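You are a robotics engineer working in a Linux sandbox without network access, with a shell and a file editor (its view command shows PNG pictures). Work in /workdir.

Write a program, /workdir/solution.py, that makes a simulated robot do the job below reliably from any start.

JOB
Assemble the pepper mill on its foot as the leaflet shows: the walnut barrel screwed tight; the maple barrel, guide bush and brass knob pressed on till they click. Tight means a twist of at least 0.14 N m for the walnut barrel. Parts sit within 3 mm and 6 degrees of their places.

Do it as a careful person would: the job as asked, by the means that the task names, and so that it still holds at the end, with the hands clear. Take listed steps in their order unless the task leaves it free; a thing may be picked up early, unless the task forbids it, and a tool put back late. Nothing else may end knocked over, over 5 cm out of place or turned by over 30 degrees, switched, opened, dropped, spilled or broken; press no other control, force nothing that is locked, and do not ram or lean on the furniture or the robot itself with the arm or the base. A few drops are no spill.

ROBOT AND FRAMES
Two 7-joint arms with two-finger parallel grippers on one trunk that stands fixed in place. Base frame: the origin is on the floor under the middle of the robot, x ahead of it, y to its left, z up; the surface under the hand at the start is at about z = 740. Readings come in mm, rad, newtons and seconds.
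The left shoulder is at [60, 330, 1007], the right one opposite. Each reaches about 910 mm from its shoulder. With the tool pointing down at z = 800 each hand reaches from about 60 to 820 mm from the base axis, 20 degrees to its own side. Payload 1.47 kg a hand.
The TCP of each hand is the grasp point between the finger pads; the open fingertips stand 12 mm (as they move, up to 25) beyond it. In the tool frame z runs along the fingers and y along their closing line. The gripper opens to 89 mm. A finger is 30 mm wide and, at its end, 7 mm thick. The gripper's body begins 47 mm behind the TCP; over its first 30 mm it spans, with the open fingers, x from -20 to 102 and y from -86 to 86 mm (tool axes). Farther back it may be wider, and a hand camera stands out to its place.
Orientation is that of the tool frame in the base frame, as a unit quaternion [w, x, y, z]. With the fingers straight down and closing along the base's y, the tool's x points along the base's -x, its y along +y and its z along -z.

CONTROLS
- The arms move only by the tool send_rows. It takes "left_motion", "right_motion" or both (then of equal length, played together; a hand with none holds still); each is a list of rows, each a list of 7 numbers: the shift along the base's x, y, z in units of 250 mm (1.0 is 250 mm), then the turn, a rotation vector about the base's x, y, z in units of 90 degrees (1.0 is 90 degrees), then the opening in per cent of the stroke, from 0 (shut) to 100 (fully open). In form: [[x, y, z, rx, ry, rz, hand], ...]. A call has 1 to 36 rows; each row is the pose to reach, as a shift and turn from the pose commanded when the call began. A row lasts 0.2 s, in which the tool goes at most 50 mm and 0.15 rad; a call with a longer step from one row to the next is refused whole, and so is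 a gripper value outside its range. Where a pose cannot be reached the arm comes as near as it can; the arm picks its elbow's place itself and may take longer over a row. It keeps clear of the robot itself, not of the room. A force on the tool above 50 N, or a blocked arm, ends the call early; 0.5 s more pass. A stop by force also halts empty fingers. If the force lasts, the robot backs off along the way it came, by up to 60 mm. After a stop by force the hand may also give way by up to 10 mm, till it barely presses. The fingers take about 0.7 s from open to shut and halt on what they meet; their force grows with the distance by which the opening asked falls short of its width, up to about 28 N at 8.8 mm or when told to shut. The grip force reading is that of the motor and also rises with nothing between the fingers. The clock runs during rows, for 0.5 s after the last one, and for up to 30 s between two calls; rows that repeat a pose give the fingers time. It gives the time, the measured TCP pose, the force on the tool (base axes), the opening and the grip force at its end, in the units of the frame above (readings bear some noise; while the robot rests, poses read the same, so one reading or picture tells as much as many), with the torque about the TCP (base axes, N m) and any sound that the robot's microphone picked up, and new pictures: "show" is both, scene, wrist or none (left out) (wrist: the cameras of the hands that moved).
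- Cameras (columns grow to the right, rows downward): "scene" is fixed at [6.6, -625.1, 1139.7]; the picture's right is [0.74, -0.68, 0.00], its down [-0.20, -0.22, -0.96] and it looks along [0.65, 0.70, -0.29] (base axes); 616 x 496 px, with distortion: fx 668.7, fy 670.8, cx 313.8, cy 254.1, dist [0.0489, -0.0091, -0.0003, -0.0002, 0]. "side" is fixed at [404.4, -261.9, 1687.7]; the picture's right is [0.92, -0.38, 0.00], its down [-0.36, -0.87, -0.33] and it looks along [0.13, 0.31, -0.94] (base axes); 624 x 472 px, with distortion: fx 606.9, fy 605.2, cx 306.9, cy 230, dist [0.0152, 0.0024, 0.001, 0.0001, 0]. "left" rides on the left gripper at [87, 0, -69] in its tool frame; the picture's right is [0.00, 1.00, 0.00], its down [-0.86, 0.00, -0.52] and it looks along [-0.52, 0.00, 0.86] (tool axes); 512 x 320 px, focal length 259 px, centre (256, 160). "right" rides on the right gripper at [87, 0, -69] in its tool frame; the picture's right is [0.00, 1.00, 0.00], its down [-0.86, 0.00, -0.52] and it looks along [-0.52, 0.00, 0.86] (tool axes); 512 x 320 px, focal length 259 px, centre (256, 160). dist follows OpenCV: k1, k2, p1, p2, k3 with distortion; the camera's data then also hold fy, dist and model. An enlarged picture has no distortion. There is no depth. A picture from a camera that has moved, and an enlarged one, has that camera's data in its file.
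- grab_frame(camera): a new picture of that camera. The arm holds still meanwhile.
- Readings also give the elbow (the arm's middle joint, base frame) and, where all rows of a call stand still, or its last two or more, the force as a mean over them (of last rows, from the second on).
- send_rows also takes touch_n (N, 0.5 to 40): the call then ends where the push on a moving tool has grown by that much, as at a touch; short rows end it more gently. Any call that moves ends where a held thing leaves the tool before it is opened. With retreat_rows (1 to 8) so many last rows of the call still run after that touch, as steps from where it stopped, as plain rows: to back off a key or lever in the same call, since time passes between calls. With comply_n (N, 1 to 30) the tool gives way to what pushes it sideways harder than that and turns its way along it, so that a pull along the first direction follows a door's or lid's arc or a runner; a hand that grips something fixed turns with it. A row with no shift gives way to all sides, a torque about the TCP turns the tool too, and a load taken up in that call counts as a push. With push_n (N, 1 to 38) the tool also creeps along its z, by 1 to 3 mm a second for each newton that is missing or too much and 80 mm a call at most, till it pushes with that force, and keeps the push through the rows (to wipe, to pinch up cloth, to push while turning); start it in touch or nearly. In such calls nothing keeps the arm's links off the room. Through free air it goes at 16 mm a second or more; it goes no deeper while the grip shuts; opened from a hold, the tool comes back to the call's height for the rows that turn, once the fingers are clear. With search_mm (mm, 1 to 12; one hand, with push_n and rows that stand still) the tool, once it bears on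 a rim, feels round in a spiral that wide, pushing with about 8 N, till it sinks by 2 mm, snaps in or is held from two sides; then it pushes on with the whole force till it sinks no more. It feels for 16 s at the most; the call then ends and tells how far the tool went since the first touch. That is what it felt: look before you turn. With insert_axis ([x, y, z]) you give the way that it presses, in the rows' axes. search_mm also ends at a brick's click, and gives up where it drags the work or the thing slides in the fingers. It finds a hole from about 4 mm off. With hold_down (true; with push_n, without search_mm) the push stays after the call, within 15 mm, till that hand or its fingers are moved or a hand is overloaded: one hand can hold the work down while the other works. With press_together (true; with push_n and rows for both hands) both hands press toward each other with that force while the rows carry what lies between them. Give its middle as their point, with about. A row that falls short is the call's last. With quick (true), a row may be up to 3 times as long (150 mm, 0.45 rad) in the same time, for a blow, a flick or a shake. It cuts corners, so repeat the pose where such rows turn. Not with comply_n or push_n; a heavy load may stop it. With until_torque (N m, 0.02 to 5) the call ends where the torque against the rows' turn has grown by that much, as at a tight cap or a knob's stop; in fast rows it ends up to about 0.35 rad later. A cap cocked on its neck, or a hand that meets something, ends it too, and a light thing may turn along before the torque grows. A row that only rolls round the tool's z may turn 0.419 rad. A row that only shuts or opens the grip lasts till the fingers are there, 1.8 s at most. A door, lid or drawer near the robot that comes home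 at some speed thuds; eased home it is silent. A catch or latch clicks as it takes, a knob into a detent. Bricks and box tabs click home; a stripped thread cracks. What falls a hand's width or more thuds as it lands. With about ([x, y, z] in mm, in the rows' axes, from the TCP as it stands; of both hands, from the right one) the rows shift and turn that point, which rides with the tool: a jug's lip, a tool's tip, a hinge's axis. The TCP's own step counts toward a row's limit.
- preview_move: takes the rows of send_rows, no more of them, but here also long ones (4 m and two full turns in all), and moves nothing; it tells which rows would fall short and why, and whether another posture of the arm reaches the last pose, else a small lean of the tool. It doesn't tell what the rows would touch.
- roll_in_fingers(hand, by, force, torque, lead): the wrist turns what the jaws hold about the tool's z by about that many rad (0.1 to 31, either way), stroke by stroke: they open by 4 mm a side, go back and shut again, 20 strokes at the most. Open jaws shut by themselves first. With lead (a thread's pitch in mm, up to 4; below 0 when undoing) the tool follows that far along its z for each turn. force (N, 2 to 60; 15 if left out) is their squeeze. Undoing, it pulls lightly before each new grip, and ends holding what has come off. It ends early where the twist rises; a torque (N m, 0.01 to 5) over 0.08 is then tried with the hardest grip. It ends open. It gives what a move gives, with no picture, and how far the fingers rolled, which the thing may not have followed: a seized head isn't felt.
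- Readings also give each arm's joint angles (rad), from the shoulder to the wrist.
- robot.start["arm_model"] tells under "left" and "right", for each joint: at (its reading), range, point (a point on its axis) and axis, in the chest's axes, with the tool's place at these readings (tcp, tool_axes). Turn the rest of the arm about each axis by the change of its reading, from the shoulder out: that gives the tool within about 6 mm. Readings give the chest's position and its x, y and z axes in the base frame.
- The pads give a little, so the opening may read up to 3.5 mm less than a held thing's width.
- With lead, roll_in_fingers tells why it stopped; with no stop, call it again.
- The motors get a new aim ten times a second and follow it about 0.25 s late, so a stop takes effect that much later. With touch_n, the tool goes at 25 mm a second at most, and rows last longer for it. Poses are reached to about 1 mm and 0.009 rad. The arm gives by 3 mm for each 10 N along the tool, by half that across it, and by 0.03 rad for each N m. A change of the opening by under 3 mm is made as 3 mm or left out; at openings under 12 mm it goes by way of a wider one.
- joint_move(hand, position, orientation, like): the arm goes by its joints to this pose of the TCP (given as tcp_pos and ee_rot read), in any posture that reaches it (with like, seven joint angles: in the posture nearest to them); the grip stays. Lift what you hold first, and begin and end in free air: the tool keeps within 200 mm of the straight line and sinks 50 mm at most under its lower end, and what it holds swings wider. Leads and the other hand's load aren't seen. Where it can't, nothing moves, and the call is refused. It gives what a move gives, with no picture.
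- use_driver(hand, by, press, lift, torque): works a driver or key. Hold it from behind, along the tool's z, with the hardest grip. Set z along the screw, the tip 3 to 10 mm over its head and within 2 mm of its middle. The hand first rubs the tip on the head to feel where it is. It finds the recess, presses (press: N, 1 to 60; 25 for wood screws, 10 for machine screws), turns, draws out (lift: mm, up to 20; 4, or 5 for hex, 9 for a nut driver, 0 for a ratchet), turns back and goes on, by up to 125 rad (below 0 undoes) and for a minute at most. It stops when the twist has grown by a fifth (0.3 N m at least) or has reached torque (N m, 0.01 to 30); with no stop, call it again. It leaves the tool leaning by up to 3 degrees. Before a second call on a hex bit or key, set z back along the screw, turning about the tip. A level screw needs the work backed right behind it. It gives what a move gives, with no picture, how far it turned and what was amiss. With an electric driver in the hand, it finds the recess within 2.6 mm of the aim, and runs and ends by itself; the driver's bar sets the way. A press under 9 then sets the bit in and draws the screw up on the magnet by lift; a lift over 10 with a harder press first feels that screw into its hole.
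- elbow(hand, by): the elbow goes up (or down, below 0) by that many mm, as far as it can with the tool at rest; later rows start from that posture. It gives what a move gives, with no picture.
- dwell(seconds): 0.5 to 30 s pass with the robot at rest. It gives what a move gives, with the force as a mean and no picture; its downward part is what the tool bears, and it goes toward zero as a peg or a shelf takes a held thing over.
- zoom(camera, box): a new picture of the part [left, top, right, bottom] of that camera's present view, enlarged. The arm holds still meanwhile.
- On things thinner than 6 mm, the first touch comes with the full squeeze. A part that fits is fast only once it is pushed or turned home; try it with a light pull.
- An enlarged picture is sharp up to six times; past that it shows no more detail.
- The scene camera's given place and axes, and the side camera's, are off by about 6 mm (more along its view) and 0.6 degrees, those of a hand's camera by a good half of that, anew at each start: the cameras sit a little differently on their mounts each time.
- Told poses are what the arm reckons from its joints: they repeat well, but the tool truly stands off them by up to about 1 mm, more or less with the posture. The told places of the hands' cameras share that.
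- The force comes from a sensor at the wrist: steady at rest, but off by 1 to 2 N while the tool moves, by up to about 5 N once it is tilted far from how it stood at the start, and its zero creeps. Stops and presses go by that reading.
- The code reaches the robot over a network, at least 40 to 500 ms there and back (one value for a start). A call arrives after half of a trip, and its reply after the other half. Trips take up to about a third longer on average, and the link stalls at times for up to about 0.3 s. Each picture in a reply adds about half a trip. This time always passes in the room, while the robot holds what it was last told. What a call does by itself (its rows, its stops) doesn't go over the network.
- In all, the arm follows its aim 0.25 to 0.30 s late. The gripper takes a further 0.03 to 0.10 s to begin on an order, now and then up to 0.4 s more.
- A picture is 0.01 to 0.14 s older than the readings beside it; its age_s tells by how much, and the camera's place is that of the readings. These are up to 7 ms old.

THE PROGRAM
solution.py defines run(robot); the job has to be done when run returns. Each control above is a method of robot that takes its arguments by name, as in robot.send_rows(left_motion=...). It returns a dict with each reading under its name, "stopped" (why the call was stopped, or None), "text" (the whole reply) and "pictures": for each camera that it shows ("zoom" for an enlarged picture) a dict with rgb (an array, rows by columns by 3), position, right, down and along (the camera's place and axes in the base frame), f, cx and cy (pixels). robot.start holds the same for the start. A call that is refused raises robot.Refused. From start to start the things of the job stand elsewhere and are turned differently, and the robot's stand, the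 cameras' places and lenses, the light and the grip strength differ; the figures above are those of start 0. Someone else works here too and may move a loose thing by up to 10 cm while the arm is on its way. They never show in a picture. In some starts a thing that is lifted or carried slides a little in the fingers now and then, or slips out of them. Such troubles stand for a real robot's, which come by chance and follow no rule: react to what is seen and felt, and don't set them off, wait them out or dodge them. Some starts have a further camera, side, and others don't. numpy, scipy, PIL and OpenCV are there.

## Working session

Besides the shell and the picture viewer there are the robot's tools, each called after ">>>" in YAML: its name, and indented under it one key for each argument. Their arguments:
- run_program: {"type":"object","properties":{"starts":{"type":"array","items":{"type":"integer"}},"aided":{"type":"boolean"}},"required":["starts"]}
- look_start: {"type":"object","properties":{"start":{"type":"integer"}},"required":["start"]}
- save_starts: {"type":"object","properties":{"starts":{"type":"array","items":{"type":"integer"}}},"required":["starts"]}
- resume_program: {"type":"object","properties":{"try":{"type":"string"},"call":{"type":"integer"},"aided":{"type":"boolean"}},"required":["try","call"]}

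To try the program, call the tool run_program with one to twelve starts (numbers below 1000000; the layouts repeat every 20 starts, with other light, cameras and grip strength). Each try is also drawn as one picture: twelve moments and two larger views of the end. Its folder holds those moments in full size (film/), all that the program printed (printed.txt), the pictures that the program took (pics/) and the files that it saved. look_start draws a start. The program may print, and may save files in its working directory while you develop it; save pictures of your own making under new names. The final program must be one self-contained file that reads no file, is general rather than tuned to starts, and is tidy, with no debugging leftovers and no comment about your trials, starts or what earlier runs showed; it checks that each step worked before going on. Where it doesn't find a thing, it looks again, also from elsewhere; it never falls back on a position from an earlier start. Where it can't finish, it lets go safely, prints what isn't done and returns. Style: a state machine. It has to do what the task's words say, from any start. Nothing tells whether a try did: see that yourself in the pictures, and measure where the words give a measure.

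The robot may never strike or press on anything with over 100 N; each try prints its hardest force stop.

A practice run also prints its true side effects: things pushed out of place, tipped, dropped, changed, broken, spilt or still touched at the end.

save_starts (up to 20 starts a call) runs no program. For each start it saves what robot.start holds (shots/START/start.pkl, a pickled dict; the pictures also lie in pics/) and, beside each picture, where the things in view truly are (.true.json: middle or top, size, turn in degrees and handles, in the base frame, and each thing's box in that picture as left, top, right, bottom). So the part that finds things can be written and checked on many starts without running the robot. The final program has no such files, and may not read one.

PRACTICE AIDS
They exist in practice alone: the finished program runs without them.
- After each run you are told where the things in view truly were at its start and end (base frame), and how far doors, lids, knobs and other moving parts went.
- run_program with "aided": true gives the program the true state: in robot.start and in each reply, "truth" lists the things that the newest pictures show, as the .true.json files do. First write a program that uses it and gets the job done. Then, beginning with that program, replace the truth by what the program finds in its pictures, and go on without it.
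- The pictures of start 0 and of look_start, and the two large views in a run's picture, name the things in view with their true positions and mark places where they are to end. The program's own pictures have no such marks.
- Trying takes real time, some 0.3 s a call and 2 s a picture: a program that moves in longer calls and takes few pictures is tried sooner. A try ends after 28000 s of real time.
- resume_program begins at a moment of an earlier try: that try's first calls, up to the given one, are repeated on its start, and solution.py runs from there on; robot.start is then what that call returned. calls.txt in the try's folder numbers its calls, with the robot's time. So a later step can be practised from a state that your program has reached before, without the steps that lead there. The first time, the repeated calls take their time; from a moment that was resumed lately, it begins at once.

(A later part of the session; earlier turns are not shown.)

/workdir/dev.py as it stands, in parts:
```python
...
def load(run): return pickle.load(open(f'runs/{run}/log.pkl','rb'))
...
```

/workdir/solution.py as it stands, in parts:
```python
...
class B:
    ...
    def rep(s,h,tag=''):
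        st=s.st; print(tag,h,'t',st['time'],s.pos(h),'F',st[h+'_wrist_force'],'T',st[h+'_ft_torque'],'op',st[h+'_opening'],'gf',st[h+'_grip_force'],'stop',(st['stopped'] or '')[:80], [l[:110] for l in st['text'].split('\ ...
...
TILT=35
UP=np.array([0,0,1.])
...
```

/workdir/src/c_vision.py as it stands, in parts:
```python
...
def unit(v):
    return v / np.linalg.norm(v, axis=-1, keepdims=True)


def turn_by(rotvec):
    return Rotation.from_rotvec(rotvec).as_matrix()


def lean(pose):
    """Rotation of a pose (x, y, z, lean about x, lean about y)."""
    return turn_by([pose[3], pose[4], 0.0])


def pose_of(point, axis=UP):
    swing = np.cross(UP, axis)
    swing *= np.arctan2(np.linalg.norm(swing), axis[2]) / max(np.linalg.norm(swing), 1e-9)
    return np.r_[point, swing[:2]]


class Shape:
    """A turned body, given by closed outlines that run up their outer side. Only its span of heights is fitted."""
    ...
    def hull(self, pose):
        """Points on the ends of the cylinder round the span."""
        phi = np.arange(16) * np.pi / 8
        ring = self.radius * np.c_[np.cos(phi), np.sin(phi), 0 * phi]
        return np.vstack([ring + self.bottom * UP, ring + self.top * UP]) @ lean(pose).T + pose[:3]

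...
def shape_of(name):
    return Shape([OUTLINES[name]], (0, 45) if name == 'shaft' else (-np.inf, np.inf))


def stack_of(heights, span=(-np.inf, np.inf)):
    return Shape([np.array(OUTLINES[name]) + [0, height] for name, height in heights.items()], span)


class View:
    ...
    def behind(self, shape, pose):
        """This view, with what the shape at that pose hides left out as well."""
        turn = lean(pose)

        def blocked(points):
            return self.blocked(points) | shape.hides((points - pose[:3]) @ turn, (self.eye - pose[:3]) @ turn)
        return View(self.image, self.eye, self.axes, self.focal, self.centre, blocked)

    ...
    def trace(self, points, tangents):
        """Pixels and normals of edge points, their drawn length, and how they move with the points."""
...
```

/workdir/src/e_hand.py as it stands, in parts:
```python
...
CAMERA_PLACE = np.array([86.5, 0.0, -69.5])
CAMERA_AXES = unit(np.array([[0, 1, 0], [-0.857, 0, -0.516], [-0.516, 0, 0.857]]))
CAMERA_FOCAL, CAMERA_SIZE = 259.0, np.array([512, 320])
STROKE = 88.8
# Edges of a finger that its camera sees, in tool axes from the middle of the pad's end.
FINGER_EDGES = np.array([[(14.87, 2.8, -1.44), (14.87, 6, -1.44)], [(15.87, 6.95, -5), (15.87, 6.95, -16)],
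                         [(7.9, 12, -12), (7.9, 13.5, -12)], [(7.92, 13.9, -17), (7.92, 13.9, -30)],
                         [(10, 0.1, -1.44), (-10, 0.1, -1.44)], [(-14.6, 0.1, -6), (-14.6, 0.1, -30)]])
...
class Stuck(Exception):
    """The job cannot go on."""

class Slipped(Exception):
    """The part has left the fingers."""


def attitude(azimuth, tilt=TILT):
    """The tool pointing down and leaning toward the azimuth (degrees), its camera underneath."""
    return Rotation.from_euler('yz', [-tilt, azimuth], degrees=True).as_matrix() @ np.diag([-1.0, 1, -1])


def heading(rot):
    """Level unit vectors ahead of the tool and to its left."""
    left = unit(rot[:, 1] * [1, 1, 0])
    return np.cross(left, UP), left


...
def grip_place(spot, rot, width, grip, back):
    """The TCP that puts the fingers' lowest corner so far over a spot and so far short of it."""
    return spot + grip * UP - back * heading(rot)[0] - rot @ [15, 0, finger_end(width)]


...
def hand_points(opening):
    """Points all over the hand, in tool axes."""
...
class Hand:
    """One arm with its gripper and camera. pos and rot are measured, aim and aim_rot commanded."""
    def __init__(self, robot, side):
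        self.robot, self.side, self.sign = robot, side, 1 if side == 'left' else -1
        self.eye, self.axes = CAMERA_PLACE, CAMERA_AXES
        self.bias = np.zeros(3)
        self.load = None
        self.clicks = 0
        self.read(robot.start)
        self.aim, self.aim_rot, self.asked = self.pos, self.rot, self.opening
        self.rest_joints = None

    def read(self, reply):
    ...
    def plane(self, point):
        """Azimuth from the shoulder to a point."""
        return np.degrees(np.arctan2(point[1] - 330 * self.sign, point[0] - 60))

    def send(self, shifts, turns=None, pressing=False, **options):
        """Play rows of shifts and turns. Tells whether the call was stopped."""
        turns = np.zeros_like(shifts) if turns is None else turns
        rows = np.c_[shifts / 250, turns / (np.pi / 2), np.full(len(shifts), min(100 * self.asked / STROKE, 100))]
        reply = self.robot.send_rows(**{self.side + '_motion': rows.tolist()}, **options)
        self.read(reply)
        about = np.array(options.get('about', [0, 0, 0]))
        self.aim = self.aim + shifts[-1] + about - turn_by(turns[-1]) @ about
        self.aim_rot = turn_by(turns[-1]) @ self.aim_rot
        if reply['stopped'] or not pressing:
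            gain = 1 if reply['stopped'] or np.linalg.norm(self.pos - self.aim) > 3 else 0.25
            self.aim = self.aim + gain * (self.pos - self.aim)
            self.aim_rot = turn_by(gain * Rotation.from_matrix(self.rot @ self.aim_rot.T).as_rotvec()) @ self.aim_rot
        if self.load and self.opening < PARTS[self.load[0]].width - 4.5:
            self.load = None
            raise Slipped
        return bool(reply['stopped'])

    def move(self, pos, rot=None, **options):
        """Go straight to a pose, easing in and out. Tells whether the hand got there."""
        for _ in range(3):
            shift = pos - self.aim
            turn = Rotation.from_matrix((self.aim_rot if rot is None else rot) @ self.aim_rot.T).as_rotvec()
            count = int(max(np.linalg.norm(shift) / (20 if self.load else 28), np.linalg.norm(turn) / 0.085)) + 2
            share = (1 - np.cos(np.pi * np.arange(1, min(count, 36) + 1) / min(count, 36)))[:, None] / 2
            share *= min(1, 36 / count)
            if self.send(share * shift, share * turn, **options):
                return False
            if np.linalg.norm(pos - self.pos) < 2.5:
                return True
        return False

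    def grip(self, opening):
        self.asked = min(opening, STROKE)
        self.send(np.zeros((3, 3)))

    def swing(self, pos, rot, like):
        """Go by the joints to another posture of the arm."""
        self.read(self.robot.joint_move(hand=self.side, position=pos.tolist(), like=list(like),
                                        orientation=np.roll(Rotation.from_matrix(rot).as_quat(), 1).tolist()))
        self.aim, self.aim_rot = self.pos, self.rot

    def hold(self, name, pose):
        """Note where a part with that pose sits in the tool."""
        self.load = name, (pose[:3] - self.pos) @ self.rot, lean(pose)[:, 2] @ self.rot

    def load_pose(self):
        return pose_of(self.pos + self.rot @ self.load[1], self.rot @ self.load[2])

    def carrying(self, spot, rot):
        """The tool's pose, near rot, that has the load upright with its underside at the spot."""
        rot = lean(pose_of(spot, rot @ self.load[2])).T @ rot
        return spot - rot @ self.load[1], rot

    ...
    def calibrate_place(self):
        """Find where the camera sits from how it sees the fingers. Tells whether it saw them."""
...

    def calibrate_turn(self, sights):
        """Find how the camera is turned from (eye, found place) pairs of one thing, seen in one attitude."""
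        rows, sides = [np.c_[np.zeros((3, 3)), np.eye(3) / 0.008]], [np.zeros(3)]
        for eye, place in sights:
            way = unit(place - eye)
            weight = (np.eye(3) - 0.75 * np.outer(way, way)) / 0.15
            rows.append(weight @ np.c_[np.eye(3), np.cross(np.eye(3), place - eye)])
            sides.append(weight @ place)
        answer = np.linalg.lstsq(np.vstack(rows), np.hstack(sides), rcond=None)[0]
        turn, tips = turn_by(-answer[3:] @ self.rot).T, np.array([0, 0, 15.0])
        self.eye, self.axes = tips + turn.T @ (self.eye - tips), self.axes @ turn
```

```bash
cd /workdir && python3 - <<'E'
import re
s=open('src/e_hand.py').read()
s=s.replace('''class Slipped(Exception):
    """The part has left the fingers."""
''','''class Setback(Exception):
    """A step did not work. It is tried again after a fresh look."""
''')
s=s.replace('''        self.rest_joints = None
''','''        self.usual_joints = None    # kept while the arm is in its screwing posture
''')
a=s.index('    def send(self'); b=s.index('    def grip(self')
s=s[:a]+'''    def send(self, shifts, turns=None, pressing=False, **options):
        """Play rows of shifts and turns. Tells whether the call was stopped."""
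        turns = np.zeros_like(shifts) if turns is None else turns
        rows = np.c_[shifts / 250, turns / (np.pi / 2), np.full(len(shifts), min(100 * self.asked / STROKE, 100))]
        reply = self.robot.send_rows(**{self.side + '_motion': rows.tolist()}, **options)
        self.read(reply)
        self.aim, self.aim_rot = self.aim + shifts[-1], turn_by(turns[-1]) @ self.aim_rot
        if reply['stopped'] or not pressing:
            gain = 1 if reply['stopped'] or np.linalg.norm(self.pos - self.aim) > 3 else 0.25
            self.aim = self.aim + gain * (self.pos - self.aim)
            self.aim_rot = turn_by(gain * Rotation.from_matrix(self.rot @ self.aim_rot.T).as_rotvec()) @ self.aim_rot
        self.feel_load()
        return bool(reply['stopped'])

    def feel_load(self):
        if self.load and self.opening < PARTS[self.load[0]].width - 4.5:
            title, self.load = PARTS[self.load[0]].title, None
            raise Setback(f'the {title} slipped out of the fingers')

    def move(self, pos, rot=None, **options):
        """Go straight to a pose, easing in and out."""
        rot = self.aim_rot if rot is None else rot
        for _ in range(4):
            shift, turn = pos - self.aim, Rotation.from_matrix(rot @ self.aim_rot.T).as_rotvec()
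            if np.linalg.norm(shift) < 0.3 and np.linalg.norm(turn) < 0.003:
                return
            count = int(max(np.linalg.norm(shift) / (20 if self.load else 28), np.linalg.norm(turn) / 0.085)) + 2
            share = (1 - np.cos(np.pi * np.arange(1, min(count, 36) + 1) / min(count, 36)))[:, None] / 2
            share *= min(1, 36 / count)
            if self.send(share * shift, share * turn, **options):
                raise Setback(f'something is in the way of the {self.side} hand')
            if count <= 36 and np.linalg.norm(pos - self.pos) < 2.5:
                return
        raise Setback(f'the {self.side} hand cannot reach its place')

    def sink(self, pos, pace):
        """Go to a place at so many mm a row, or till the hand touches. Tells whether it touched."""
        count = min(int(np.linalg.norm(pos - self.aim) / pace) + 1, 36)
        return self.send(np.arange(1, count + 1)[:, None] / count * (pos - self.aim), touch_n=TOUCH)

    def stand(self):
        """Rest for a steady reading."""
        self.send(np.zeros((3, 3)), pressing=True)

    def push(self, force, depth):
        """Press straight down till a click, a force or a depth, and ease off. Tells how far the hand sank."""
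        self.stand()
        start, zero, clicks = self.pos, self.force, self.clicks
        outward = unit((start - self.shoulder) * [1, 1, 0])
        for _ in range(30):
            felt, drift = self.force - zero, self.pos - start
            if self.clicks > clicks or felt[2] > force or -drift[2] > depth:
                break
            step = np.clip((force - felt[2]) / 4, 1, 3)
            sideways = (0.15 * felt - 0.4 * drift) * [1, 1, 0] - GIVE * step * outward
            if self.send(np.array([[0.5], [1], [1], [1]]) * (sideways - step * UP), pressing=True):
                break
        sunk = start[2] - self.pos[2]
        self.send(np.arange(1, 5)[:, None] / 4 * (start - (sunk - 0.3) * UP - self.aim))
        return sunk

'''+s[b:]
s=s.replace("point[1] - 330 * self.sign, point[0] - 60","point[1] - self.shoulder[1], point[0] - self.shoulder[0]")
s=s.replace("        self.eye, self.axes = CAMERA_PLACE, CAMERA_AXES\n","        self.shoulder = np.array([60, 330 * self.sign, 1007])\n        self.eye, self.axes = CAMERA_PLACE, CAMERA_AXES\n")
s=s.replace("STROKE = 88.8\n","STROKE = 88.8\nTOUCH = 4.0     # N\nGIVE = 0.25     # mm that a hand drifts from its shoulder for each mm that it is pressed down\n")
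s=s.replace("        self.read(reply)\n        picture = reply","        self.read(reply)\n        self.feel_load()\n        picture = reply")
a=s.index('    def calibrate_turn(self')
s=s[:a]+'''    def calibrate_turn(self, sights):
        """Find how the camera is turned from sights of one thing, all taken in one attitude. Gives its place."""
        rows = [sight.weight @ np.c_[np.eye(3), np.cross(np.eye(3), sight.pose[:3] - sight.eye)] for sight in sights]
        rows = np.vstack(rows + [np.c_[np.zeros((3, 3)), np.eye(3) / 0.008]])
        sides = np.hstack([sight.weight @ sight.pose[:3] for sight in sights] + [np.zeros(3)])
        answer = np.linalg.lstsq(rows, sides, rcond=None)[0]
        if abs(rows @ answer - sides).max() > 4:
            raise Setback('the mill foot was moved')
        turn, tips = turn_by(answer[3:] @ self.rot).T, np.array([0, 0, 15.0])
        eye, self.axes = tips + turn.T @ (self.eye - tips), self.axes @ turn
        self.eye, shift = eye, self.rot @ (eye - self.eye)
        return answer[:3] + shift
'''
open('src/e_hand.py','w').write(s)
E
cat > src/f_job.py <<'E'


# ---------------------------------------------------------------- sights

Sight = namedtuple('Sight', 'eye pose weight')


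def sight_of(name, shape, view, mean, sigma):
    """Find a shape near a pose. A picture tells its direction well and, by its size, its distance roughly."""
    pose, share = locate(shape, view, mean, sigma)
    if share < 0.48:
        raise Setback(f'the {PARTS[name].title} is not where it should be')
    ray = pose[:3] + lean(pose)[:, 2] * (shape.top + shape.bottom) / 2 - view.eye
    along, distance = np.outer(unit(ray), unit(ray)), np.linalg.norm(ray)
    across_error, along_error = 0.03 + 0.0008 * distance, distance * (0.002 + 0.06 / shape.radius)
    return Sight(view.eye, pose, (np.eye(3) - along) / across_error + along / along_error)


def crossing(sights, mean, sigma):
    """The place that suits the sights and a first guess best. Older sights count if they agree with the last."""
    last = sights[-1]
    sights = [s for s in sights if np.linalg.norm(np.cross(s.pose[:3] - last.pose[:3], unit(last.pose[:3] - last.eye))) < 3]
    rows = np.vstack([s.weight for s in sights] + [np.diag(1 / np.array(sigma))])
    sides = np.hstack([s.weight @ s.pose[:3] for s in sights] + [mean / sigma])
    return np.linalg.lstsq(rows, sides, rcond=None)[0]


def height_of(name):
    return max(z for _, z in OUTLINES[name])


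# ---------------------------------------------------------------- the job

SCREWING_JOINTS = {'left': [0.3, 0.7, -0.2, 1.5, 0.6, 0.8, 1.6], 'right': [0.3, 0.8, 0.2, 1.4, 0.6, 0.9, 1.4]}
MOST_SETBACKS = 6


class Job:
    """The state machine. Each state is a method that returns the next one, or None at the end."""

    def __init__(self, robot):
        self.robot = robot
        self.hands = Hand(robot, 'left'), Hand(robot, 'right')
        self.hand = self.hands[0]       # the one at work
        self.uncalibrated = list(self.hands)
        self.corners = self.middle = None
        self.places = {}                # undersides of the foot and of the loose parts
        self.built = {'foot': 0}        # heights of the parts in the mill
        self.setbacks = Counter()
        self.begin_part()

    def begin_part(self):
        self.name = next((name for name in PARTS if name not in self.built), None)
        self.part = PARTS.get(self.name)
        self.in_mill = self.tight = False
        self.target = None              # where the part's underside is to go next
        self.gap = 0.0                  # how far it stands over its place
        self.presses = 0
        for hand in self.hands:
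            hand.clicks = 0

    def run(self):
        state = self.find_board
        while state:
            try:
                state = state()
            except (Setback, self.robot.Refused) as trouble:
                print(f'Setback: {trouble}')
                self.setbacks[self.name] += 1
                state = self.recover if self.setbacks[self.name] <= MOST_SETBACKS else self.give_up
            except Stuck as trouble:
                print(f'Stuck: {trouble}')
                state = self.give_up

    # ------------------------------------------------------------ what is known

    @property
    def mill(self):
        return self.places['foot']

    def stack_below(self, height):
        """The mill so far, to be fitted over a stretch up to a height, or up to the foot's rim."""
        return stack_of(self.built, (height - 45, max(height, height_of('foot')) + 0.5))

    def room(self, points, without):
        """The least distance from the points to the things on the board, taken as upright cylinders."""
        standing = [(name, place) for name, place in self.places.items() if name not in ('foot', without)]
        standing += [(name, self.mill + height * UP) for name, height in self.built.items() if name != without]
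        posts = np.array([(*place[:2], shape_of(name).radius, place[2] + height_of(name)) for name, place in standing])
        beside = np.linalg.norm(points[:, None, :2] - posts[:, :2], axis=2) - posts[:, 2]
        return np.maximum(beside, points[:, 2:] - posts[:, 3]).min() if len(posts) else np.inf

    def best_approach(self, name, place, hands, offsets, tilt=TILT):
        """The hand and attitude with the most room at a thing; offsets from the arm's plane, the easiest first."""
        part, options = PARTS[name], []
        for hand in hands:
            for rank, offset in enumerate(offsets):
                rot = attitude(hand.plane(place) + hand.sign * offset, tilt)
                points = hand_points(part.width + 18) @ rot.T + grip_place(place, rot, part.width, part.grip, part.back)
                room = min(self.room(points - depth * rot[:, 2], name) for depth in (0, 25, 50, 75))
                reach = np.linalg.norm((place - hand.shoulder)[:2])
                options.append((min(room, 14) - 0.5 * rank - 0.02 * reach - 0.2 * max(reach - 740, 0), hand, rot))
        return max(options, key=lambda option: option[0])[1:]

    # ------------------------------------------------------------ ways of moving

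    def overhead(self, hand, pos, rot):
        """The place over pos where the hand and its load pass over everything."""
        lowest = (hand.points(hand.opening) @ rot[2]).min()
        return np.r_[pos[:2], max(pos[2], BOARD_HEIGHT + ROD_TOP + 18 - lowest)]

    def travel(self, hand, pos, rot):
        """Rise, go over the top of everything and come down at a pose."""
        hand.move(self.overhead(hand, hand.aim, hand.aim_rot))
        over = self.overhead(hand, pos, rot)
        hand.move(over, rot)
        if over[2] > pos[2] + 1:
            hand.move(pos, rot, touch_n=TOUCH + 1)

    def parking_place(self, hand):
        return np.array([min(self.middle[0] - 110, 420), self.middle[1] + 300 * hand.sign, 1030])

    def park(self, hand):
        """Take a hand out of the way, in its usual posture."""
        place = self.parking_place(hand)
        usual, screwing = (attitude(hand.plane(place) + hand.sign * offset) for offset in (45, -55))
        if np.linalg.norm(hand.aim - place) > 30:
            self.travel(hand, place, usual if hand.usual_joints is None else screwing)
        if hand.usual_joints is not None:
            hand.swing(place, usual, hand.usual_joints)
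            hand.usual_joints = None

    def work_with(self, hand):
        """Give the room over the board to one hand."""
        for other in self.hands:
            if other is not hand or other.usual_joints is not None:
                self.park(other)
        self.hand = hand

    def take(self, hand, name, shape, place, rot, higher=0.0):
        """Close in on a thing, looking at it on the way, and shut the fingers on it. Gives where it stood."""
        part, level, sights = PARTS[name], place[2], []

        def grip_at(spot):
            return grip_place(spot, rot, part.width, part.grip + higher, part.back)

        def look(spread):
            view = hand.look(shape.hull(pose_of(place)), 4 + 2 * spread)
            sights.append(sight_of(name, shape, view, pose_of(place), [spread, spread, 0.8, 0.005, 0.005]))
            return crossing(sights, np.r_[place[:2], level], [30, 30, 0.7])

        hand.asked = part.width + 18
        self.travel(hand, self.overhead(hand, grip_at(place) - 110 * heading(rot)[0], rot), rot)
        place = look(6)
        hand.move(grip_at(place) - 70 * rot[:, 2], rot, touch_n=TOUCH + 1)
        place = look(3)
        hand.move(grip_at(place) - 4 * rot[:, 2], rot, touch_n=TOUCH + 1)
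        place = look(2)
        if hand.sink(grip_at(place), 1.5):
            hand.move(hand.aim + 0.8 * UP)
        hand.grip(0)
        if not -4 < hand.opening - part.width < 2:
            raise Setback(f'the fingers missed the {part.title}')
        return place

    def let_go(self, hand, width):
        """Open the fingers and draw back along them."""
        hand.load = None
        hand.grip(width + 13)
        hand.move(hand.aim - 65 * hand.aim_rot[:, 2])

    def see_load(self, view):
        """Note where the part now sits in the fingers."""
        before = self.hand.load_pose()
        sight = sight_of(self.name, shape_of(self.name), view, before, [1.5, 1.5, 1.5, 0.04, 0.04])
        slid = abs(sight.pose[2] - before[2]) > 1 or np.linalg.norm(sight.pose[3:] - before[3:]) > 0.03
        place = crossing([sight], before[:3], np.full(3, 2.0 if slid else 0.45))
        self.hand.hold(self.name, np.r_[place, sight.pose[3:]])

    # ------------------------------------------------------------ states

    def find_board(self):
        views = []
        for station in (None, (330, 140), (480, 200), (400, 420)):
            for hand in self.hands:
                if station:
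                    hand.move(np.array([station[0], station[1] * hand.sign, 1090]), attitude(0, 0))
                views.append(hand.look())
            self.corners = find_board(views, BOARD_HEIGHT)
            if self.corners is not None and cv2.contourArea(self.corners) > 105000:
                self.middle = self.corners.mean(0).astype(float)
                return self.find_fingers
        raise Stuck('the board is not to be seen')

    def find_fingers(self):
        for hand in self.hands:
            self.work_with(hand)
            hand.asked = 50
            for dx, dy in ((-180, 30), (-160, 110), (-210, -30)):
                self.travel(hand, np.r_[self.middle + [dx, dy * hand.sign], 965], attitude(0, 0))
                if hand.calibrate_place():
                    break
            else:
                raise Stuck(f'the {hand.side} camera does not show its fingers')
        return self.survey

    def survey(self):
        """Look over the board with the free hands till the mill and the next part are found."""
        top = max(height + height_of(name) for name, height in self.built.items() if name != 'shaft')
        wanted = {name: (shape_of(name), PARTS[name].tint) for name in PARTS if name not in self.built}
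        wanted['foot'] = stack_of(self.built, (0, top)), PARTS['foot'].tint if top < 30 else None
        needed = {'foot'} if self.in_mill or any(hand.load for hand in self.hands) else {'foot', self.name}
        found = {}
        for dx, dy in ((-90, 110), (-50, 10), (-130, 170)):
            for hand in sorted((hand for hand in self.hands if not hand.load), key=lambda hand: hand is not self.hand):
                self.work_with(hand)
                centre = self.middle + [0, dy * hand.sign]
                self.travel(hand, np.r_[centre + [dx, 0], 1030], attitude(0, 0))
                view = hand.look(np.array([[*centre + (x, y), BOARD_HEIGHT + 0.25 * (x + 140)]
                                           for x in (-140, 140) for y in (-170, 170)]))
                for name, (score, place) in things_in(view, wanted, self.corners, BOARD_HEIGHT, 15).items():
                    score -= 0.001 * abs(place[1] - centre[1])
                    if score > found.get(name, (0,))[0]:
                        found[name] = score, place
            if needed <= found.keys():
                self.places = {name: np.r_[place[:2], BOARD_HEIGHT] for name, (_, place) in found.items()}
                return self.calibrate
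        raise Stuck(' and '.join(f'the {PARTS[name].title}' for name in needed - found.keys()) + ' cannot be found')

    def calibrate(self):
        """Let each camera see the foot from four places, to learn how it is turned on its mount."""
        rot, shape = attitude(0, 10), shape_of('foot')
        while self.uncalibrated:
            hand, sights = self.uncalibrated[-1], []
            self.work_with(hand)
            for offset in ((-250, 0, 360), (-195, 80, 285), (-195, -80, 285), (-170, 0, 270)):
                hand.move(self.mill + offset - rot @ hand.eye, rot)
                view = hand.look(shape.hull(pose_of(self.mill)), 14)
                sights.append(sight_of('foot', shape, view, pose_of(self.mill), [5, 5, 3, 0.004, 0.004]))
            self.places['foot'] = np.r_[hand.calibrate_turn(sights)[:2], BOARD_HEIGHT]
            self.uncalibrated.pop()
        if self.in_mill:
            return self.return_to_mill
        return self.carry if any(hand.load for hand in self.hands) else self.pick

    def pick(self):
        if self.name not in self.places:
            return self.survey
        hand, rot = self.best_approach(self.name, self.places[self.name], self.hands, (45, 35, 55, 27, 65, 75, 85))
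        self.work_with(hand)
        self.places[self.name] = self.take(hand, self.name, shape_of(self.name), self.places[self.name], rot)
        hand.hold(self.name, pose_of(self.places[self.name]))
        hand.move(hand.aim + 15 * UP)
        return self.carry

    def carry(self):
        """Bring the part over the mill and find, from two sides and then from close by, where it has to enter."""
        hand = next(hand for hand in self.hands if hand.load)
        self.work_with(hand)
        on_rod = self.part.entry == ROD_TOP
        rot = self.attitude_at_mill(hand)
        ahead, left = heading(rot)
        if on_rod:
            shape = stack_of({name: height - ROD_TOP for name, height in self.built.items()}, (-30, 0))
            origin, entry, tilt = self.mill + ROD_TOP * UP, 0, 0.03
        else:
            shape, origin, entry, tilt = self.stack_below(self.part.entry), self.mill, self.part.entry, 0.004
        level, sights = origin[2], []

        def look(spread, others):
            view = hand.look(np.vstack([shape.hull(pose_of(origin)), *others]), 3 + 2 * spread)
            if others:
                self.see_load(view)
            view = view.behind(shape_of(self.name), hand.load_pose())
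            sights.append(sight_of('foot', shape, view, pose_of(origin), [spread, spread, 0.8, tilt, tilt]))
            return crossing(sights, np.r_[origin[:2], level], [30, 30, 0.7])

        for side in (1, -1):
            stand = side * 40 * left if on_rod else side * 70 * left - 100 * ahead
            self.travel(hand, *hand.carrying(self.mill + (ROD_TOP + 27) * UP + stand, rot))
            origin = look(5 if side > 0 else 3, [])
        self.travel(hand, *hand.carrying(origin + (entry + 12) * UP, rot))
        for _ in range(3):
            origin = look(1.5, [shape_of(self.name).hull(hand.load_pose())])
            self.target = origin + entry * UP
            miss = hand.load_pose() - pose_of(self.target)
            hand.move(*hand.carrying(self.target + 6 * UP, rot))
            if np.linalg.norm(miss[:2]) < 1.2 and np.linalg.norm(miss[3:]) < 0.015:
                break
        if not on_rod:
            self.places['foot'] = origin
        return self.lower

    def attitude_at_mill(self, hand):
        offsets = (45, 35, 55, 27, 65, 75)
        options = []
        for rank, offset in enumerate(offsets):
            rot = attitude(hand.plane(self.mill) + hand.sign * offset)
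            pos = grip_place(self.mill + self.part.home * UP, rot, self.part.width, self.part.grip, self.part.back)
            points = hand_points(self.part.width + 13) @ rot.T + pos
            points = points[np.linalg.norm(points[:, :2] - self.mill[:2], axis=1) > 45]
            options.append((min(self.room(points, self.name), 14) - 0.5 * rank, rot))
        return max(options, key=lambda option: option[0])[1]

    def lower(self):
        """Feel the part into its place, slowly where it enters and where it lands, and let go."""
        hand, part = self.hand, self.part
        rest = part.home + (SCREW_TRAVEL if self.name == 'walnut' else 0)
        level = self.target[2] - part.entry

        def height():
            return hand.load_pose()[2] - level

        stages = [(max(part.entry - 6, rest - 2), 1.2)]
        if part.entry - rest > 20:
            stages += [(rest + 10, 5.0)]
        stages += [(rest - 2, 1.5)]
        for goal, pace in stages:
            for _ in range(3):
                if height() < max(goal, rest) + 0.7:
                    break
                pos = hand.aim + (goal - height() + hand.pos[2] - hand.aim[2]) * UP
                if hand.sink(pos, pace) and height() > rest + 0.7 and hand.push(7, 3) < 1:
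                    break
            if height() > max(goal, rest) + 2:
                break
            self.in_mill = True
        if not self.in_mill:
            hand.move(hand.aim + 12 * UP)
            raise Setback(f'the {part.title} did not enter')
        self.let_go(hand, part.width)
        return self.check

    def return_to_mill(self):
        hand = min(self.hands, key=lambda hand: np.linalg.norm(self.mill - hand.shoulder))
        self.work_with(hand)
        rot, part = self.attitude_at_mill(hand), self.part
        hand.asked = part.width + 13
        self.travel(hand, grip_place(self.mill + part.home * UP, rot, part.width, part.grip, part.back) - 65 * rot[:, 2], rot)
        return self.check

    def check(self):
        """See how the part sits on the mill, and choose what it still needs."""
        name, part, hand = self.name, self.part, self.hand
        shape, below = shape_of(name), self.stack_below(part.home)
        home = pose_of(self.mill + part.home * UP)
        view = hand.look(np.vstack([shape.hull(home), below.hull(pose_of(self.mill))]), 8)
        sight = sight_of('foot', below, view.behind(shape, home), pose_of(self.mill), [2.5, 2.5, 0.6, 0.004, 0.004])
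        self.places['foot'] = np.r_[sight.pose[:2], BOARD_HEIGHT]
        home = pose_of(sight.pose[:3] + part.home * UP)
        self.in_mill = False
        pose = sight_of(name, shape, view.behind(below, sight.pose), home, [0.5, 0.5, 4, 0.05, 0.05]).pose
        self.in_mill, self.gap = True, pose[2] - home[2]
        self.places.pop(name, None)
        seated = self.gap < 1.3 and np.linalg.norm(pose[3:]) < np.radians(3)
        if name == 'walnut':
            if not (seated and self.tight):
                return self.screw
        elif not seated or (part.clicks and not any(hand.clicks for hand in self.hands)):
            return self.press
        self.built[name] = part.home
        self.begin_part()
        return self.pick if self.name else self.finish

    def press(self):
        """Set the fingertips on the part's top, either side of the shaft, and press it home."""
        hand, part = self.hand, self.part
        self.presses += 1
        if self.presses > 3 or part.straddle is None:
            raise Stuck(f'the {part.title} does not go home')
        rot, top = hand.aim_rot, self.mill + (part.home + self.gap + height_of(self.name)) * UP
        hand.grip(part.straddle)
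        hand.move(grip_place(top, rot, part.straddle, 5, 0), rot, touch_n=TOUCH)
        if hand.sink(hand.aim - (10 + max(self.gap, 0)) * UP, 1.2):
            hand.push(HARDEST_PRESS if part.clicks else 10, 6 + max(self.gap, 0))
        hand.move(hand.aim + 5 * UP)
        hand.asked = part.width + 13
        hand.move(grip_place(self.mill + part.home * UP, rot, part.width, part.grip, part.back) - 65 * rot[:, 2])
        return self.check

    def screw(self):
        """The left hand holds the foot while the right one turns the barrel, stroke by stroke."""
        holder, turner = self.hands
        self.presses += 1
        if self.presses > 3:
            raise Stuck('the walnut barrel does not come tight')
        for hand in self.hands:
            self.park(hand)
        for hand in self.hands:
            place, joints = self.parking_place(hand), hand.joints
            hand.swing(place, attitude(hand.plane(place) - 55 * hand.sign), SCREWING_JOINTS[hand.side])
            hand.usual_joints = joints
        _, rot = self.best_approach('foot', self.mill, [holder], (-57, -47, -67, -37, -77), 42)
        self.places['foot'] = self.take(holder, 'foot', self.stack_below(0), self.mill, rot)
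        first, last = min(125, turner.plane(self.mill) + 91), turner.plane(self.mill) + 22
        shape = Shape([OUTLINES['walnut']], (15, 70))
        axis = self.take(turner, 'walnut', shape, self.mill + (self.part.home + self.gap) * UP, attitude(first), 2.5)
        self.hand, sweep, drop = turner, np.radians(first - last), 0.0

        def turn(angle, down, count, **options):
            turns = np.arange(1, count + 1)[:, None] / count * angle * UP
            arm = turner.aim - axis
            shifts = Rotation.from_rotvec(turns).apply(arm) - arm - turns / angle * down
            return turner.send(shifts, turns, **options)

        def twist():
            """Torque about the mill's axis, as both wrists feel it."""
            reply = self.robot.dwell(seconds=0.8)
            for hand in self.hands:
                hand.read(reply)
            felt = [hand.torque[2] + np.cross(hand.pos - axis, hand.force)[2] / 1000 for hand in self.hands]
            return (felt[0] - felt[1]) / 2

        start, start_rot = turner.aim, turner.aim_rot
        for _ in range(int((SCREW_TRAVEL / PITCH + 1) * 2 * np.pi / sweep) + 1):
            free = twist()
            down = min(PITCH * sweep / (2 * np.pi), max(self.gap - drop, 0))
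            if turn(-sweep, down, 16, until_torque=0.15):
                for _ in range(8):
                    self.tight = twist() - free > TIGHT
                    if self.tight:
                        break
                    turn(-0.03, 0, 2, pressing=True)
            drop += down
            turner.grip(45)
            if self.tight:
                break
            back = Rotation.from_matrix(start_rot @ turner.aim_rot.T).as_rotvec()[2]
            turn(back, 0, 11)
            turner.move(start - drop * UP, start_rot)
            turner.grip(0)
        self.let_go(turner, self.part.width)
        self.let_go(holder, PARTS['foot'].width)
        return self.check

    def recover(self):
        """Get both hands clear, keeping hold of a part that is still in the fingers, and look afresh."""
        for hand in self.hands:
            if not hand.load and self.overhead(hand, hand.aim, hand.aim_rot)[2] > hand.aim[2] + 25:
                self.let_go(hand, max(hand.opening, self.part.width if self.part else 0))
        if self.middle is None:
            return self.find_board
        return self.survey if self.name else self.finish

    def finish(self):
        for hand in self.hands:
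            self.park(hand)

    def give_up(self):
        """Put down what is held, take the hands away and tell what is left."""
        try:
            for hand in self.hands:
                if hand.load:
                    place = self.places.get(self.name, np.r_[self.middle - [90, 0], BOARD_HEIGHT])
                    self.work_with(hand)
                    pos, rot = hand.carrying(place, attitude(hand.plane(place) + 45 * hand.sign))
                    self.travel(hand, pos + 10 * UP, rot)
                    hand.sink(pos - 2 * UP, 1.5)
                    self.let_go(hand, self.part.width)
            if self.middle is not None:
                self.recover()
                self.finish()
        except (Setback, self.robot.Refused) as trouble:
            print(f'The hands are not clear: {trouble}')
        print('Not done: ' + ', '.join(part.title for name, part in PARTS.items() if name not in self.built))


def run(robot):
    Job(robot).run()
E
mkdir -p src_dev && cat > src_dev/z_dev.py <<'E'


# ---- development wrapper
import pickle, sys, time, traceback
np.set_printoptions(precision=2, suppress=True, linewidth=200)
_out = open('trace.txt', 'w')
def say(*a): print(*a, file=_out, flush=True)
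_print = print
def print(*a, **k):
    _print(*a, **k)
    if 'file' not in k: _print('!!', *a, file=_out, flush=True)
class Rec:
    def __init__(s, r):
        s.r = r; s.start = r.start; s.Refused = r.Refused; s.log = []; s.truth = {}; s.t = 0; s.note(r.start)
    def note(s, rep):
        t = rep.get('truth')
        if t:
            for x in (t.get('things', t) if isinstance(t, dict) else t): s.truth[x['name']] = dict(x, at=len(s.log))
        s.t = rep.get('time') or s.t
    def __getattr__(s, m):
        def call(**kw):
            try: rep = getattr(s.r, m)(**kw)
            except s.Refused as e:
                s.log.append((m, kw, str(e))); raise
            q = dict(rep); q['pictures'] = {c: {k: v for k, v in p.items() if k != 'rgb'} for c, p in (rep.get('pictures') or {}).items()}
            s.log.append((m, kw, q)); s.note(rep)
            odd = [l[:150] for l in (rep.get('text') or '').split('\n') if l and not l.startswith(('left_', 'right_', 'time', 'chest')) and 'joints allow' not in l]
            if odd and m != 'zoom': say('    #%d %s' % (len(s.log), m), odd)
            return rep
        return call
    def true(s, name):
        t = [t for k, t in s.truth.items() if name in k and not (name == 'coil' and 'seat' in k) and t['at'] == len(s.log)]
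        return '' if not t else 'TRUE %s z%s t%s' % (t[0]['centre'][:2], t[0]['foot_top_z'], t[0]['tilt'])
REC = None; LAST = {}; HOOK = []
_locate = locate
def locate(shape, view, mean, sigma):
    pose, share = _locate(shape, view, mean, sigma); LAST.update(pose=pose, share=share)
    if isinstance(shape, Fingers): say('  fingers', pose[:3], round(share, 2))
    return pose, share
_sight_of = sight_of
def sight_of(name, shape, view, mean, sigma):
    try: return _sight_of(name, shape, view, mean, sigma)
    finally:
        p = LAST['pose']; say('  #%d see %-6s' % (len(REC.log), name), p[:3], 'lean', np.degrees(p[3:]).round(1), 'd', p[:3] - mean[:3], 'share %.2f' % LAST['share'], REC.true(name))
        for h in HOOK: h(name, shape, view, mean, p, LAST['share'])
_crossing = crossing
def crossing(*a):
    p = _crossing(*a); say('        ->', p); return p
_things_in = things_in
def things_in(*a):
    f = _things_in(*a); say('  #%d survey' % len(REC.log), {n: (round(float(s), 2), *[int(round(v)) for v in p[:2]]) for n, (s, p) in f.items()}); return f
def _wrap(cls, m, text):
    f = getattr(cls, m)
    def g(self, *a, **k):
        if cls is Job: say('== %s %s  #%d t=%.0f' % (m, self.name, len(REC.log), REC.t))
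        r = f(self, *a, **k)
        if text: say('  #%d %s' % (len(REC.log), m), text(self, r, a))
        return r
    setattr(cls, m, g)
for m in 'find_board find_fingers survey calibrate pick carry lower return_to_mill press screw recover finish give_up'.split(): _wrap(Job, m, None)
_wrap(Job, 'check', lambda s, r, a: '')
_wrap(Hand, 'calibrate_turn', lambda s, r, a: '%s %s eye %s turn %s' % (s.side, r, s.eye - CAMERA_PLACE, np.degrees(Rotation.from_matrix(s.axes.T @ CAMERA_AXES).as_rotvec())))
_wrap(Hand, 'sink', lambda s, r, a: '%s touched %s pos %s load %s F %s op %.1f' % (s.side, r, s.pos, s.load_pose()[:3] if s.load else '', s.force, s.opening))
_wrap(Hand, 'push', lambda s, r, a: 'sunk %.1f clicks %d' % (r, s.clicks))
_wrap(Hand, 'grip', lambda s, r, a: '%s asked %.0f opening %.1f pos %s' % (s.side, a[0], s.opening, s.pos))
_send = Hand.send
def send(self, shifts, turns=None, pressing=False, **o):
    r = _send(self, shifts, turns, pressing, **o)
    if pressing or 'until_torque' in o: say('      #%d press' % len(REC.log), self.pos, 'aim', self.aim - self.pos, 'F', self.force, 'T', self.torque)
    return r
Hand.send = send
def run(robot):
    global REC
    REC = Rec(robot); t0 = time.time()
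    try: Job(REC).run()
    except Exception: print(traceback.format_exc())
    finally:
        print('calls', len(REC.log), 'robot time', REC.t)
        if not getattr(robot, 'replaying', False): pickle.dump((robot.start, REC.log), open('replies.pkl', 'wb'))
E
cat > build.sh <<'E'
#!/bin/sh
cd /workdir; cat src/*.py > solution.py
if [ "$1" = dev ]; then cat src_dev/z_dev.py >> solution.py; fi
python3 -c "import ast;ast.parse(open('solution.py').read())" && wc -l solution.py
E
chmod +x build.sh && ./build.sh dev && python3 -m pyflakes solution.py 2>&1 | head
```

```text
1193 solution.py
python3.13: No module named pyflakes
```

```bash
cd /workdir && python3 - <<'E'
s=open('src/e_hand.py').read()
s=s.replace('''    """A step did not work. It is tried again after a fresh look."""
''','''    """A step did not work and is to be tried again."""


class Lost(Setback):
    """A thing is no longer where it was seen."""
''')
s=s.replace("raise Setback(f'the {title} slipped","raise Lost(f'the {title} slipped").replace("raise Setback('the mill foot was moved')","raise Lost('the mill foot was moved')")
open('src/e_hand.py','w').write(s)
s=open('src/f_job.py').read()
s=s.replace("raise Setback(f'the {PARTS[name].title} is not where","raise Lost(f'the {PARTS[name].title} is not where")
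s=s.replace("raise Setback(f'the fingers missed","raise Lost(f'the fingers missed")
s=s.replace("""                self.setbacks[self.name] += 1
""","""                self.setbacks[self.name] += 1
                self.lost = self.lost or isinstance(trouble, Lost)
""")
s=s.replace("        self.setbacks = Counter()\n","        self.setbacks = Counter()\n        self.lost = True                # whether the board has to be looked over\n")
s=s.replace("""                return self.calibrate
""","""                self.lost = False
                return self.calibrate
""")
s=s.replace("""        return self.survey if self.name else self.finish
""","""        if not self.name:
            return self.finish
        return self.survey if self.lost else self.calibrate
""")
open('src/f_job.py','w').write(s)
E
./build.sh dev
```

```text
1202 solution.py
```

>>> run_program:
  starts: [1,2]
  aided: true

```text
start 1: the program ran to its end; ended at 0 s after 1 calls; force stops 0; side effects: none; picture: runs/014_start1/film.png
truly, at the start (base frame, mm): mill foot middle [560.0, 5.0, 766.0], turned -90.0 degrees; grinder shaft middle [610.0, 100.0, 830.0], turned -90.0 degrees; coil spring middle [435.0, 95.0, 761.0], turned -90.0 degrees; ring burr middle [435.0, 185.0, 765.0], turned -90.0 degrees; blue spring seat middle [525.0, 105.0, 758.0], turned -90.0 degrees; purple band middle [435.0, -95.0, 758.0], turned -90.0 degrees; domed mill head middle [540.0, -190.0, 771.0], turned -90.0 degrees; steel collar middle [515.0, -100.0, 758.0], turned -90.0 degrees; walnut barrel middle [605.0, -100.0, 788.0], turned -90.0 degrees; maple barrel middle [605.0, 190.0, 775.0], turned -90.0 degrees; guide bush middle [435.0, -185.0, 762.0], turned -90.0 degrees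; brass knob middle [515.0, 190.0, 763.0], turned -90.0 degrees; assembly board middle [520.0, 5.0, 747.0], turned -90.0 degrees; yellow cloth middle [545.0, 460.0, 762.0], its own corners [[488.0, 520.0, 741.0], [439.0, 419.0, 744.0], [624.0, 459.0, 741.0], [588.0, 572.0, 741.0]], 24% lying open; leaflet middle [844.0, -21.0, 873.0], turned -84.0 degrees
truly, at the end (base frame, mm): mill foot middle [560.0, 5.0, 766.0], turned -90.0 degrees; grinder shaft middle [610.0, 100.0, 830.0], turned -90.0 degrees; coil spring middle [435.0, 95.0, 761.0], turned -90.0 degrees; ring burr middle [435.0, 185.0, 765.0], turned -90.0 degrees; blue spring seat middle [525.0, 105.0, 758.0], turned -90.0 degrees; purple band middle [435.0, -95.0, 758.0], turned -90.0 degrees; domed mill head middle [540.0, -190.0, 771.0], turned -90.0 degrees; steel collar middle [515.0, -100.0, 758.0], turned -90.0 degrees; walnut barrel middle [605.0, -100.0, 788.0], turned -90.0 degrees; maple barrel middle [605.0, 190.0, 775.0], turned -90.0 degrees; guide bush middle [435.0, -185.0, 762.0], turned -90.0 degrees; brass knob middle [515.0, 190.0, 763.0], turned -90.0 degrees; assembly board middle [520.0, 5.0, 747.0], turned -90.0 degrees; yellow cloth middle [545.0, 460.0, 762.0], its own corners [[488.0, 520.0, 741.0], [439.0, 419.0, 744.0], [624.0, 459.0, 741.0], [588.0, 572.0, 741.0]], 24% lying open; leaflet middle [844.0, -21.0, 873.0], turned -84.0 degrees
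Traceback (most recent call last):
  File "solution.py", line 1198, in run
    try: Job(REC).run()
         ~~~~~~~~~~~~^^
  File "solution.py", line 716, in run
    state = state()
  File "solution.py", line 1179, in g
    r = f(self, *a, **k)
  File "solution.py", line 839, in find_board
    views.append(hand.look())
                 ~~~~~~~~~^^
  File "solution.py", line 618, in look
    view = self.picture(np.r_[middle - half, middle + half])
  File "solution.py", line 598, in picture
    self.read(reply)
    ~~~~~~~~~^^^^^^^
  File "solution.py", line 490, in read
    self.pos = np.array(reply[self.side + '_tcp_pos']) + self.bias
                        ~~~~~^^^^^^^^^^^^^^^^^^^^^^^^
KeyError: 'left_tcp_pos'

calls 1 robot time 0

start 2: the program ran to its end; ended at 0 s after 1 calls; force stops 0; side effects: none; picture: runs/014_start2/film.png
truly, at the start (base frame, mm): mill foot middle [610.0, 105.0, 766.0], turned -90.0 degrees; grinder shaft middle [660.0, 200.0, 830.0], turned -90.0 degrees; coil spring middle [485.0, 195.0, 761.0], turned -90.0 degrees; ring burr middle [485.0, 285.0, 765.0], turned -90.0 degrees; blue spring seat middle [575.0, 205.0, 758.0], turned -90.0 degrees; purple band middle [485.0, 5.0, 758.0], turned -90.0 degrees; domed mill head middle [590.0, -90.0, 771.0], turned -90.0 degrees; steel collar middle [565.0, 0.0, 758.0], turned -90.0 degrees; walnut barrel middle [655.0, 0.0, 788.0], turned -90.0 degrees; maple barrel middle [655.0, 290.0, 775.0], turned -90.0 degrees; guide bush middle [485.0, -85.0, 762.0], turned -90.0 degrees; brass knob middle [565.0, 290.0, 763.0], turned -90.0 degrees; assembly board middle [570.0, 105.0, 747.0], turned -90.0 degrees
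truly, at the end (base frame, mm): mill foot middle [610.0, 105.0, 766.0], turned -90.0 degrees; grinder shaft middle [660.0, 200.0, 830.0], turned -90.0 degrees; coil spring middle [485.0, 195.0, 761.0], turned -90.0 degrees; ring burr middle [485.0, 285.0, 765.0], turned -90.0 degrees; blue spring seat middle [575.0, 205.0, 758.0], turned -90.0 degrees; purple band middle [485.0, 5.0, 758.0], turned -90.0 degrees; domed mill head middle [590.0, -90.0, 771.0], turned -90.0 degrees; steel collar middle [565.0, 0.0, 758.0], turned -90.0 degrees; walnut barrel middle [655.0, 0.0, 788.0], turned -90.0 degrees; maple barrel middle [655.0, 290.0, 775.0], turned -90.0 degrees; guide bush middle [485.0, -85.0, 762.0], turned -90.0 degrees; brass knob middle [565.0, 290.0, 763.0], turned -90.0 degrees; assembly board middle [570.0, 105.0, 747.0], turned -90.0 degrees
Traceback (most recent call last):
  File "solution.py", line 1198, in run
    try: Job(REC).run()
         ~~~~~~~~~~~~^^
  File "solution.py", line 716, in run
    state = state()
  File "solution.py", line 1179, in g
    r = f(self, *a, **k)
  File "solution.py", line 839, in find_board
    views.append(hand.look())
                 ~~~~~~~~~^^
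  File "solution.py", line 618, in look
    view = self.picture(np.r_[middle - half, middle + half])
  File "solution.py", line 598, in picture
    self.read(reply)
    ~~~~~~~~~^^^^^^^
  File "solution.py", line 490, in read
    self.pos = np.array(reply[self.side + '_tcp_pos']) + self.bias
                        ~~~~~^^^^^^^^^^^^^^^^^^^^^^^^
KeyError: 'left_tcp_pos'

calls 1 robot time 0
```

```bash
cd /workdir && python3 - <<'E'
s=open('src/e_hand.py').read()
s=s.replace("        self.read(reply)\n        self.feel_load()\n        picture = reply","        picture = reply")
s=s.replace('''        self.feel_load()
        return bool(reply['stopped'])

    def feel_load(self):
''','')
s=s.replace('''slipped out of the fingers')
''','''slipped out of the fingers')
        return bool(reply['stopped'])
''')
open('src/e_hand.py','w').write(s)
E
./build.sh dev; sed -n '/def send/,/def move/p' src/e_hand.py; python3 -c "
import pickle; s,L=pickle.load(open('runs/014_start1/replies.pkl','rb')); r=L[0][2]; print({k:(v if k!='truth' else len(v)) for k,v in r.items()})"
```

```text
1197 solution.py
    def send(self, shifts, turns=None, pressing=False, **options):
        """Play rows of shifts and turns. Tells whether the call was stopped."""
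        turns = np.zeros_like(shifts) if turns is None else turns
        rows = np.c_[shifts / 250, turns / (np.pi / 2), np.full(len(shifts), min(100 * self.asked / STROKE, 100))]
        reply = self.robot.send_rows(**{self.side + '_motion': rows.tolist()}, **options)
        self.read(reply)
        self.aim, self.aim_rot = self.aim + shifts[-1], turn_by(turns[-1]) @ self.aim_rot
        if reply['stopped'] or not pressing:
            gain = 1 if reply['stopped'] or np.linalg.norm(self.pos - self.aim) > 3 else 0.25
            self.aim = self.aim + gain * (self.pos - self.aim)
            self.aim_rot = turn_by(gain * Rotation.from_matrix(self.rot @ self.aim_rot.T).as_rotvec()) @ self.aim_rot
        if self.load and self.opening < PARTS[self.load[0]].width - 4.5:
            title, self.load = PARTS[self.load[0]].title, None
            raise Lost(f'the {title} slipped out of the fingers')
        return bool(reply['stopped'])

    def move(self, pos, rot=None, **options):Traceback (most recent call last):
  File "<string>", line 2, in <module>
    import pickle; s,L=pickle.load(open('runs/014_start1/replies.pkl','rb')); r=L[0][2]; print({k:(v if k!='truth' else len(v)) for k,v in r.items()})
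                                   ~~~~^^^^^^^^^^^^^^^^^^^^^^^^^^^^^^^^^^^^
FileNotFoundError: [Errno 2] No such file or directory: 'runs/014_start1/replies.pkl'
```

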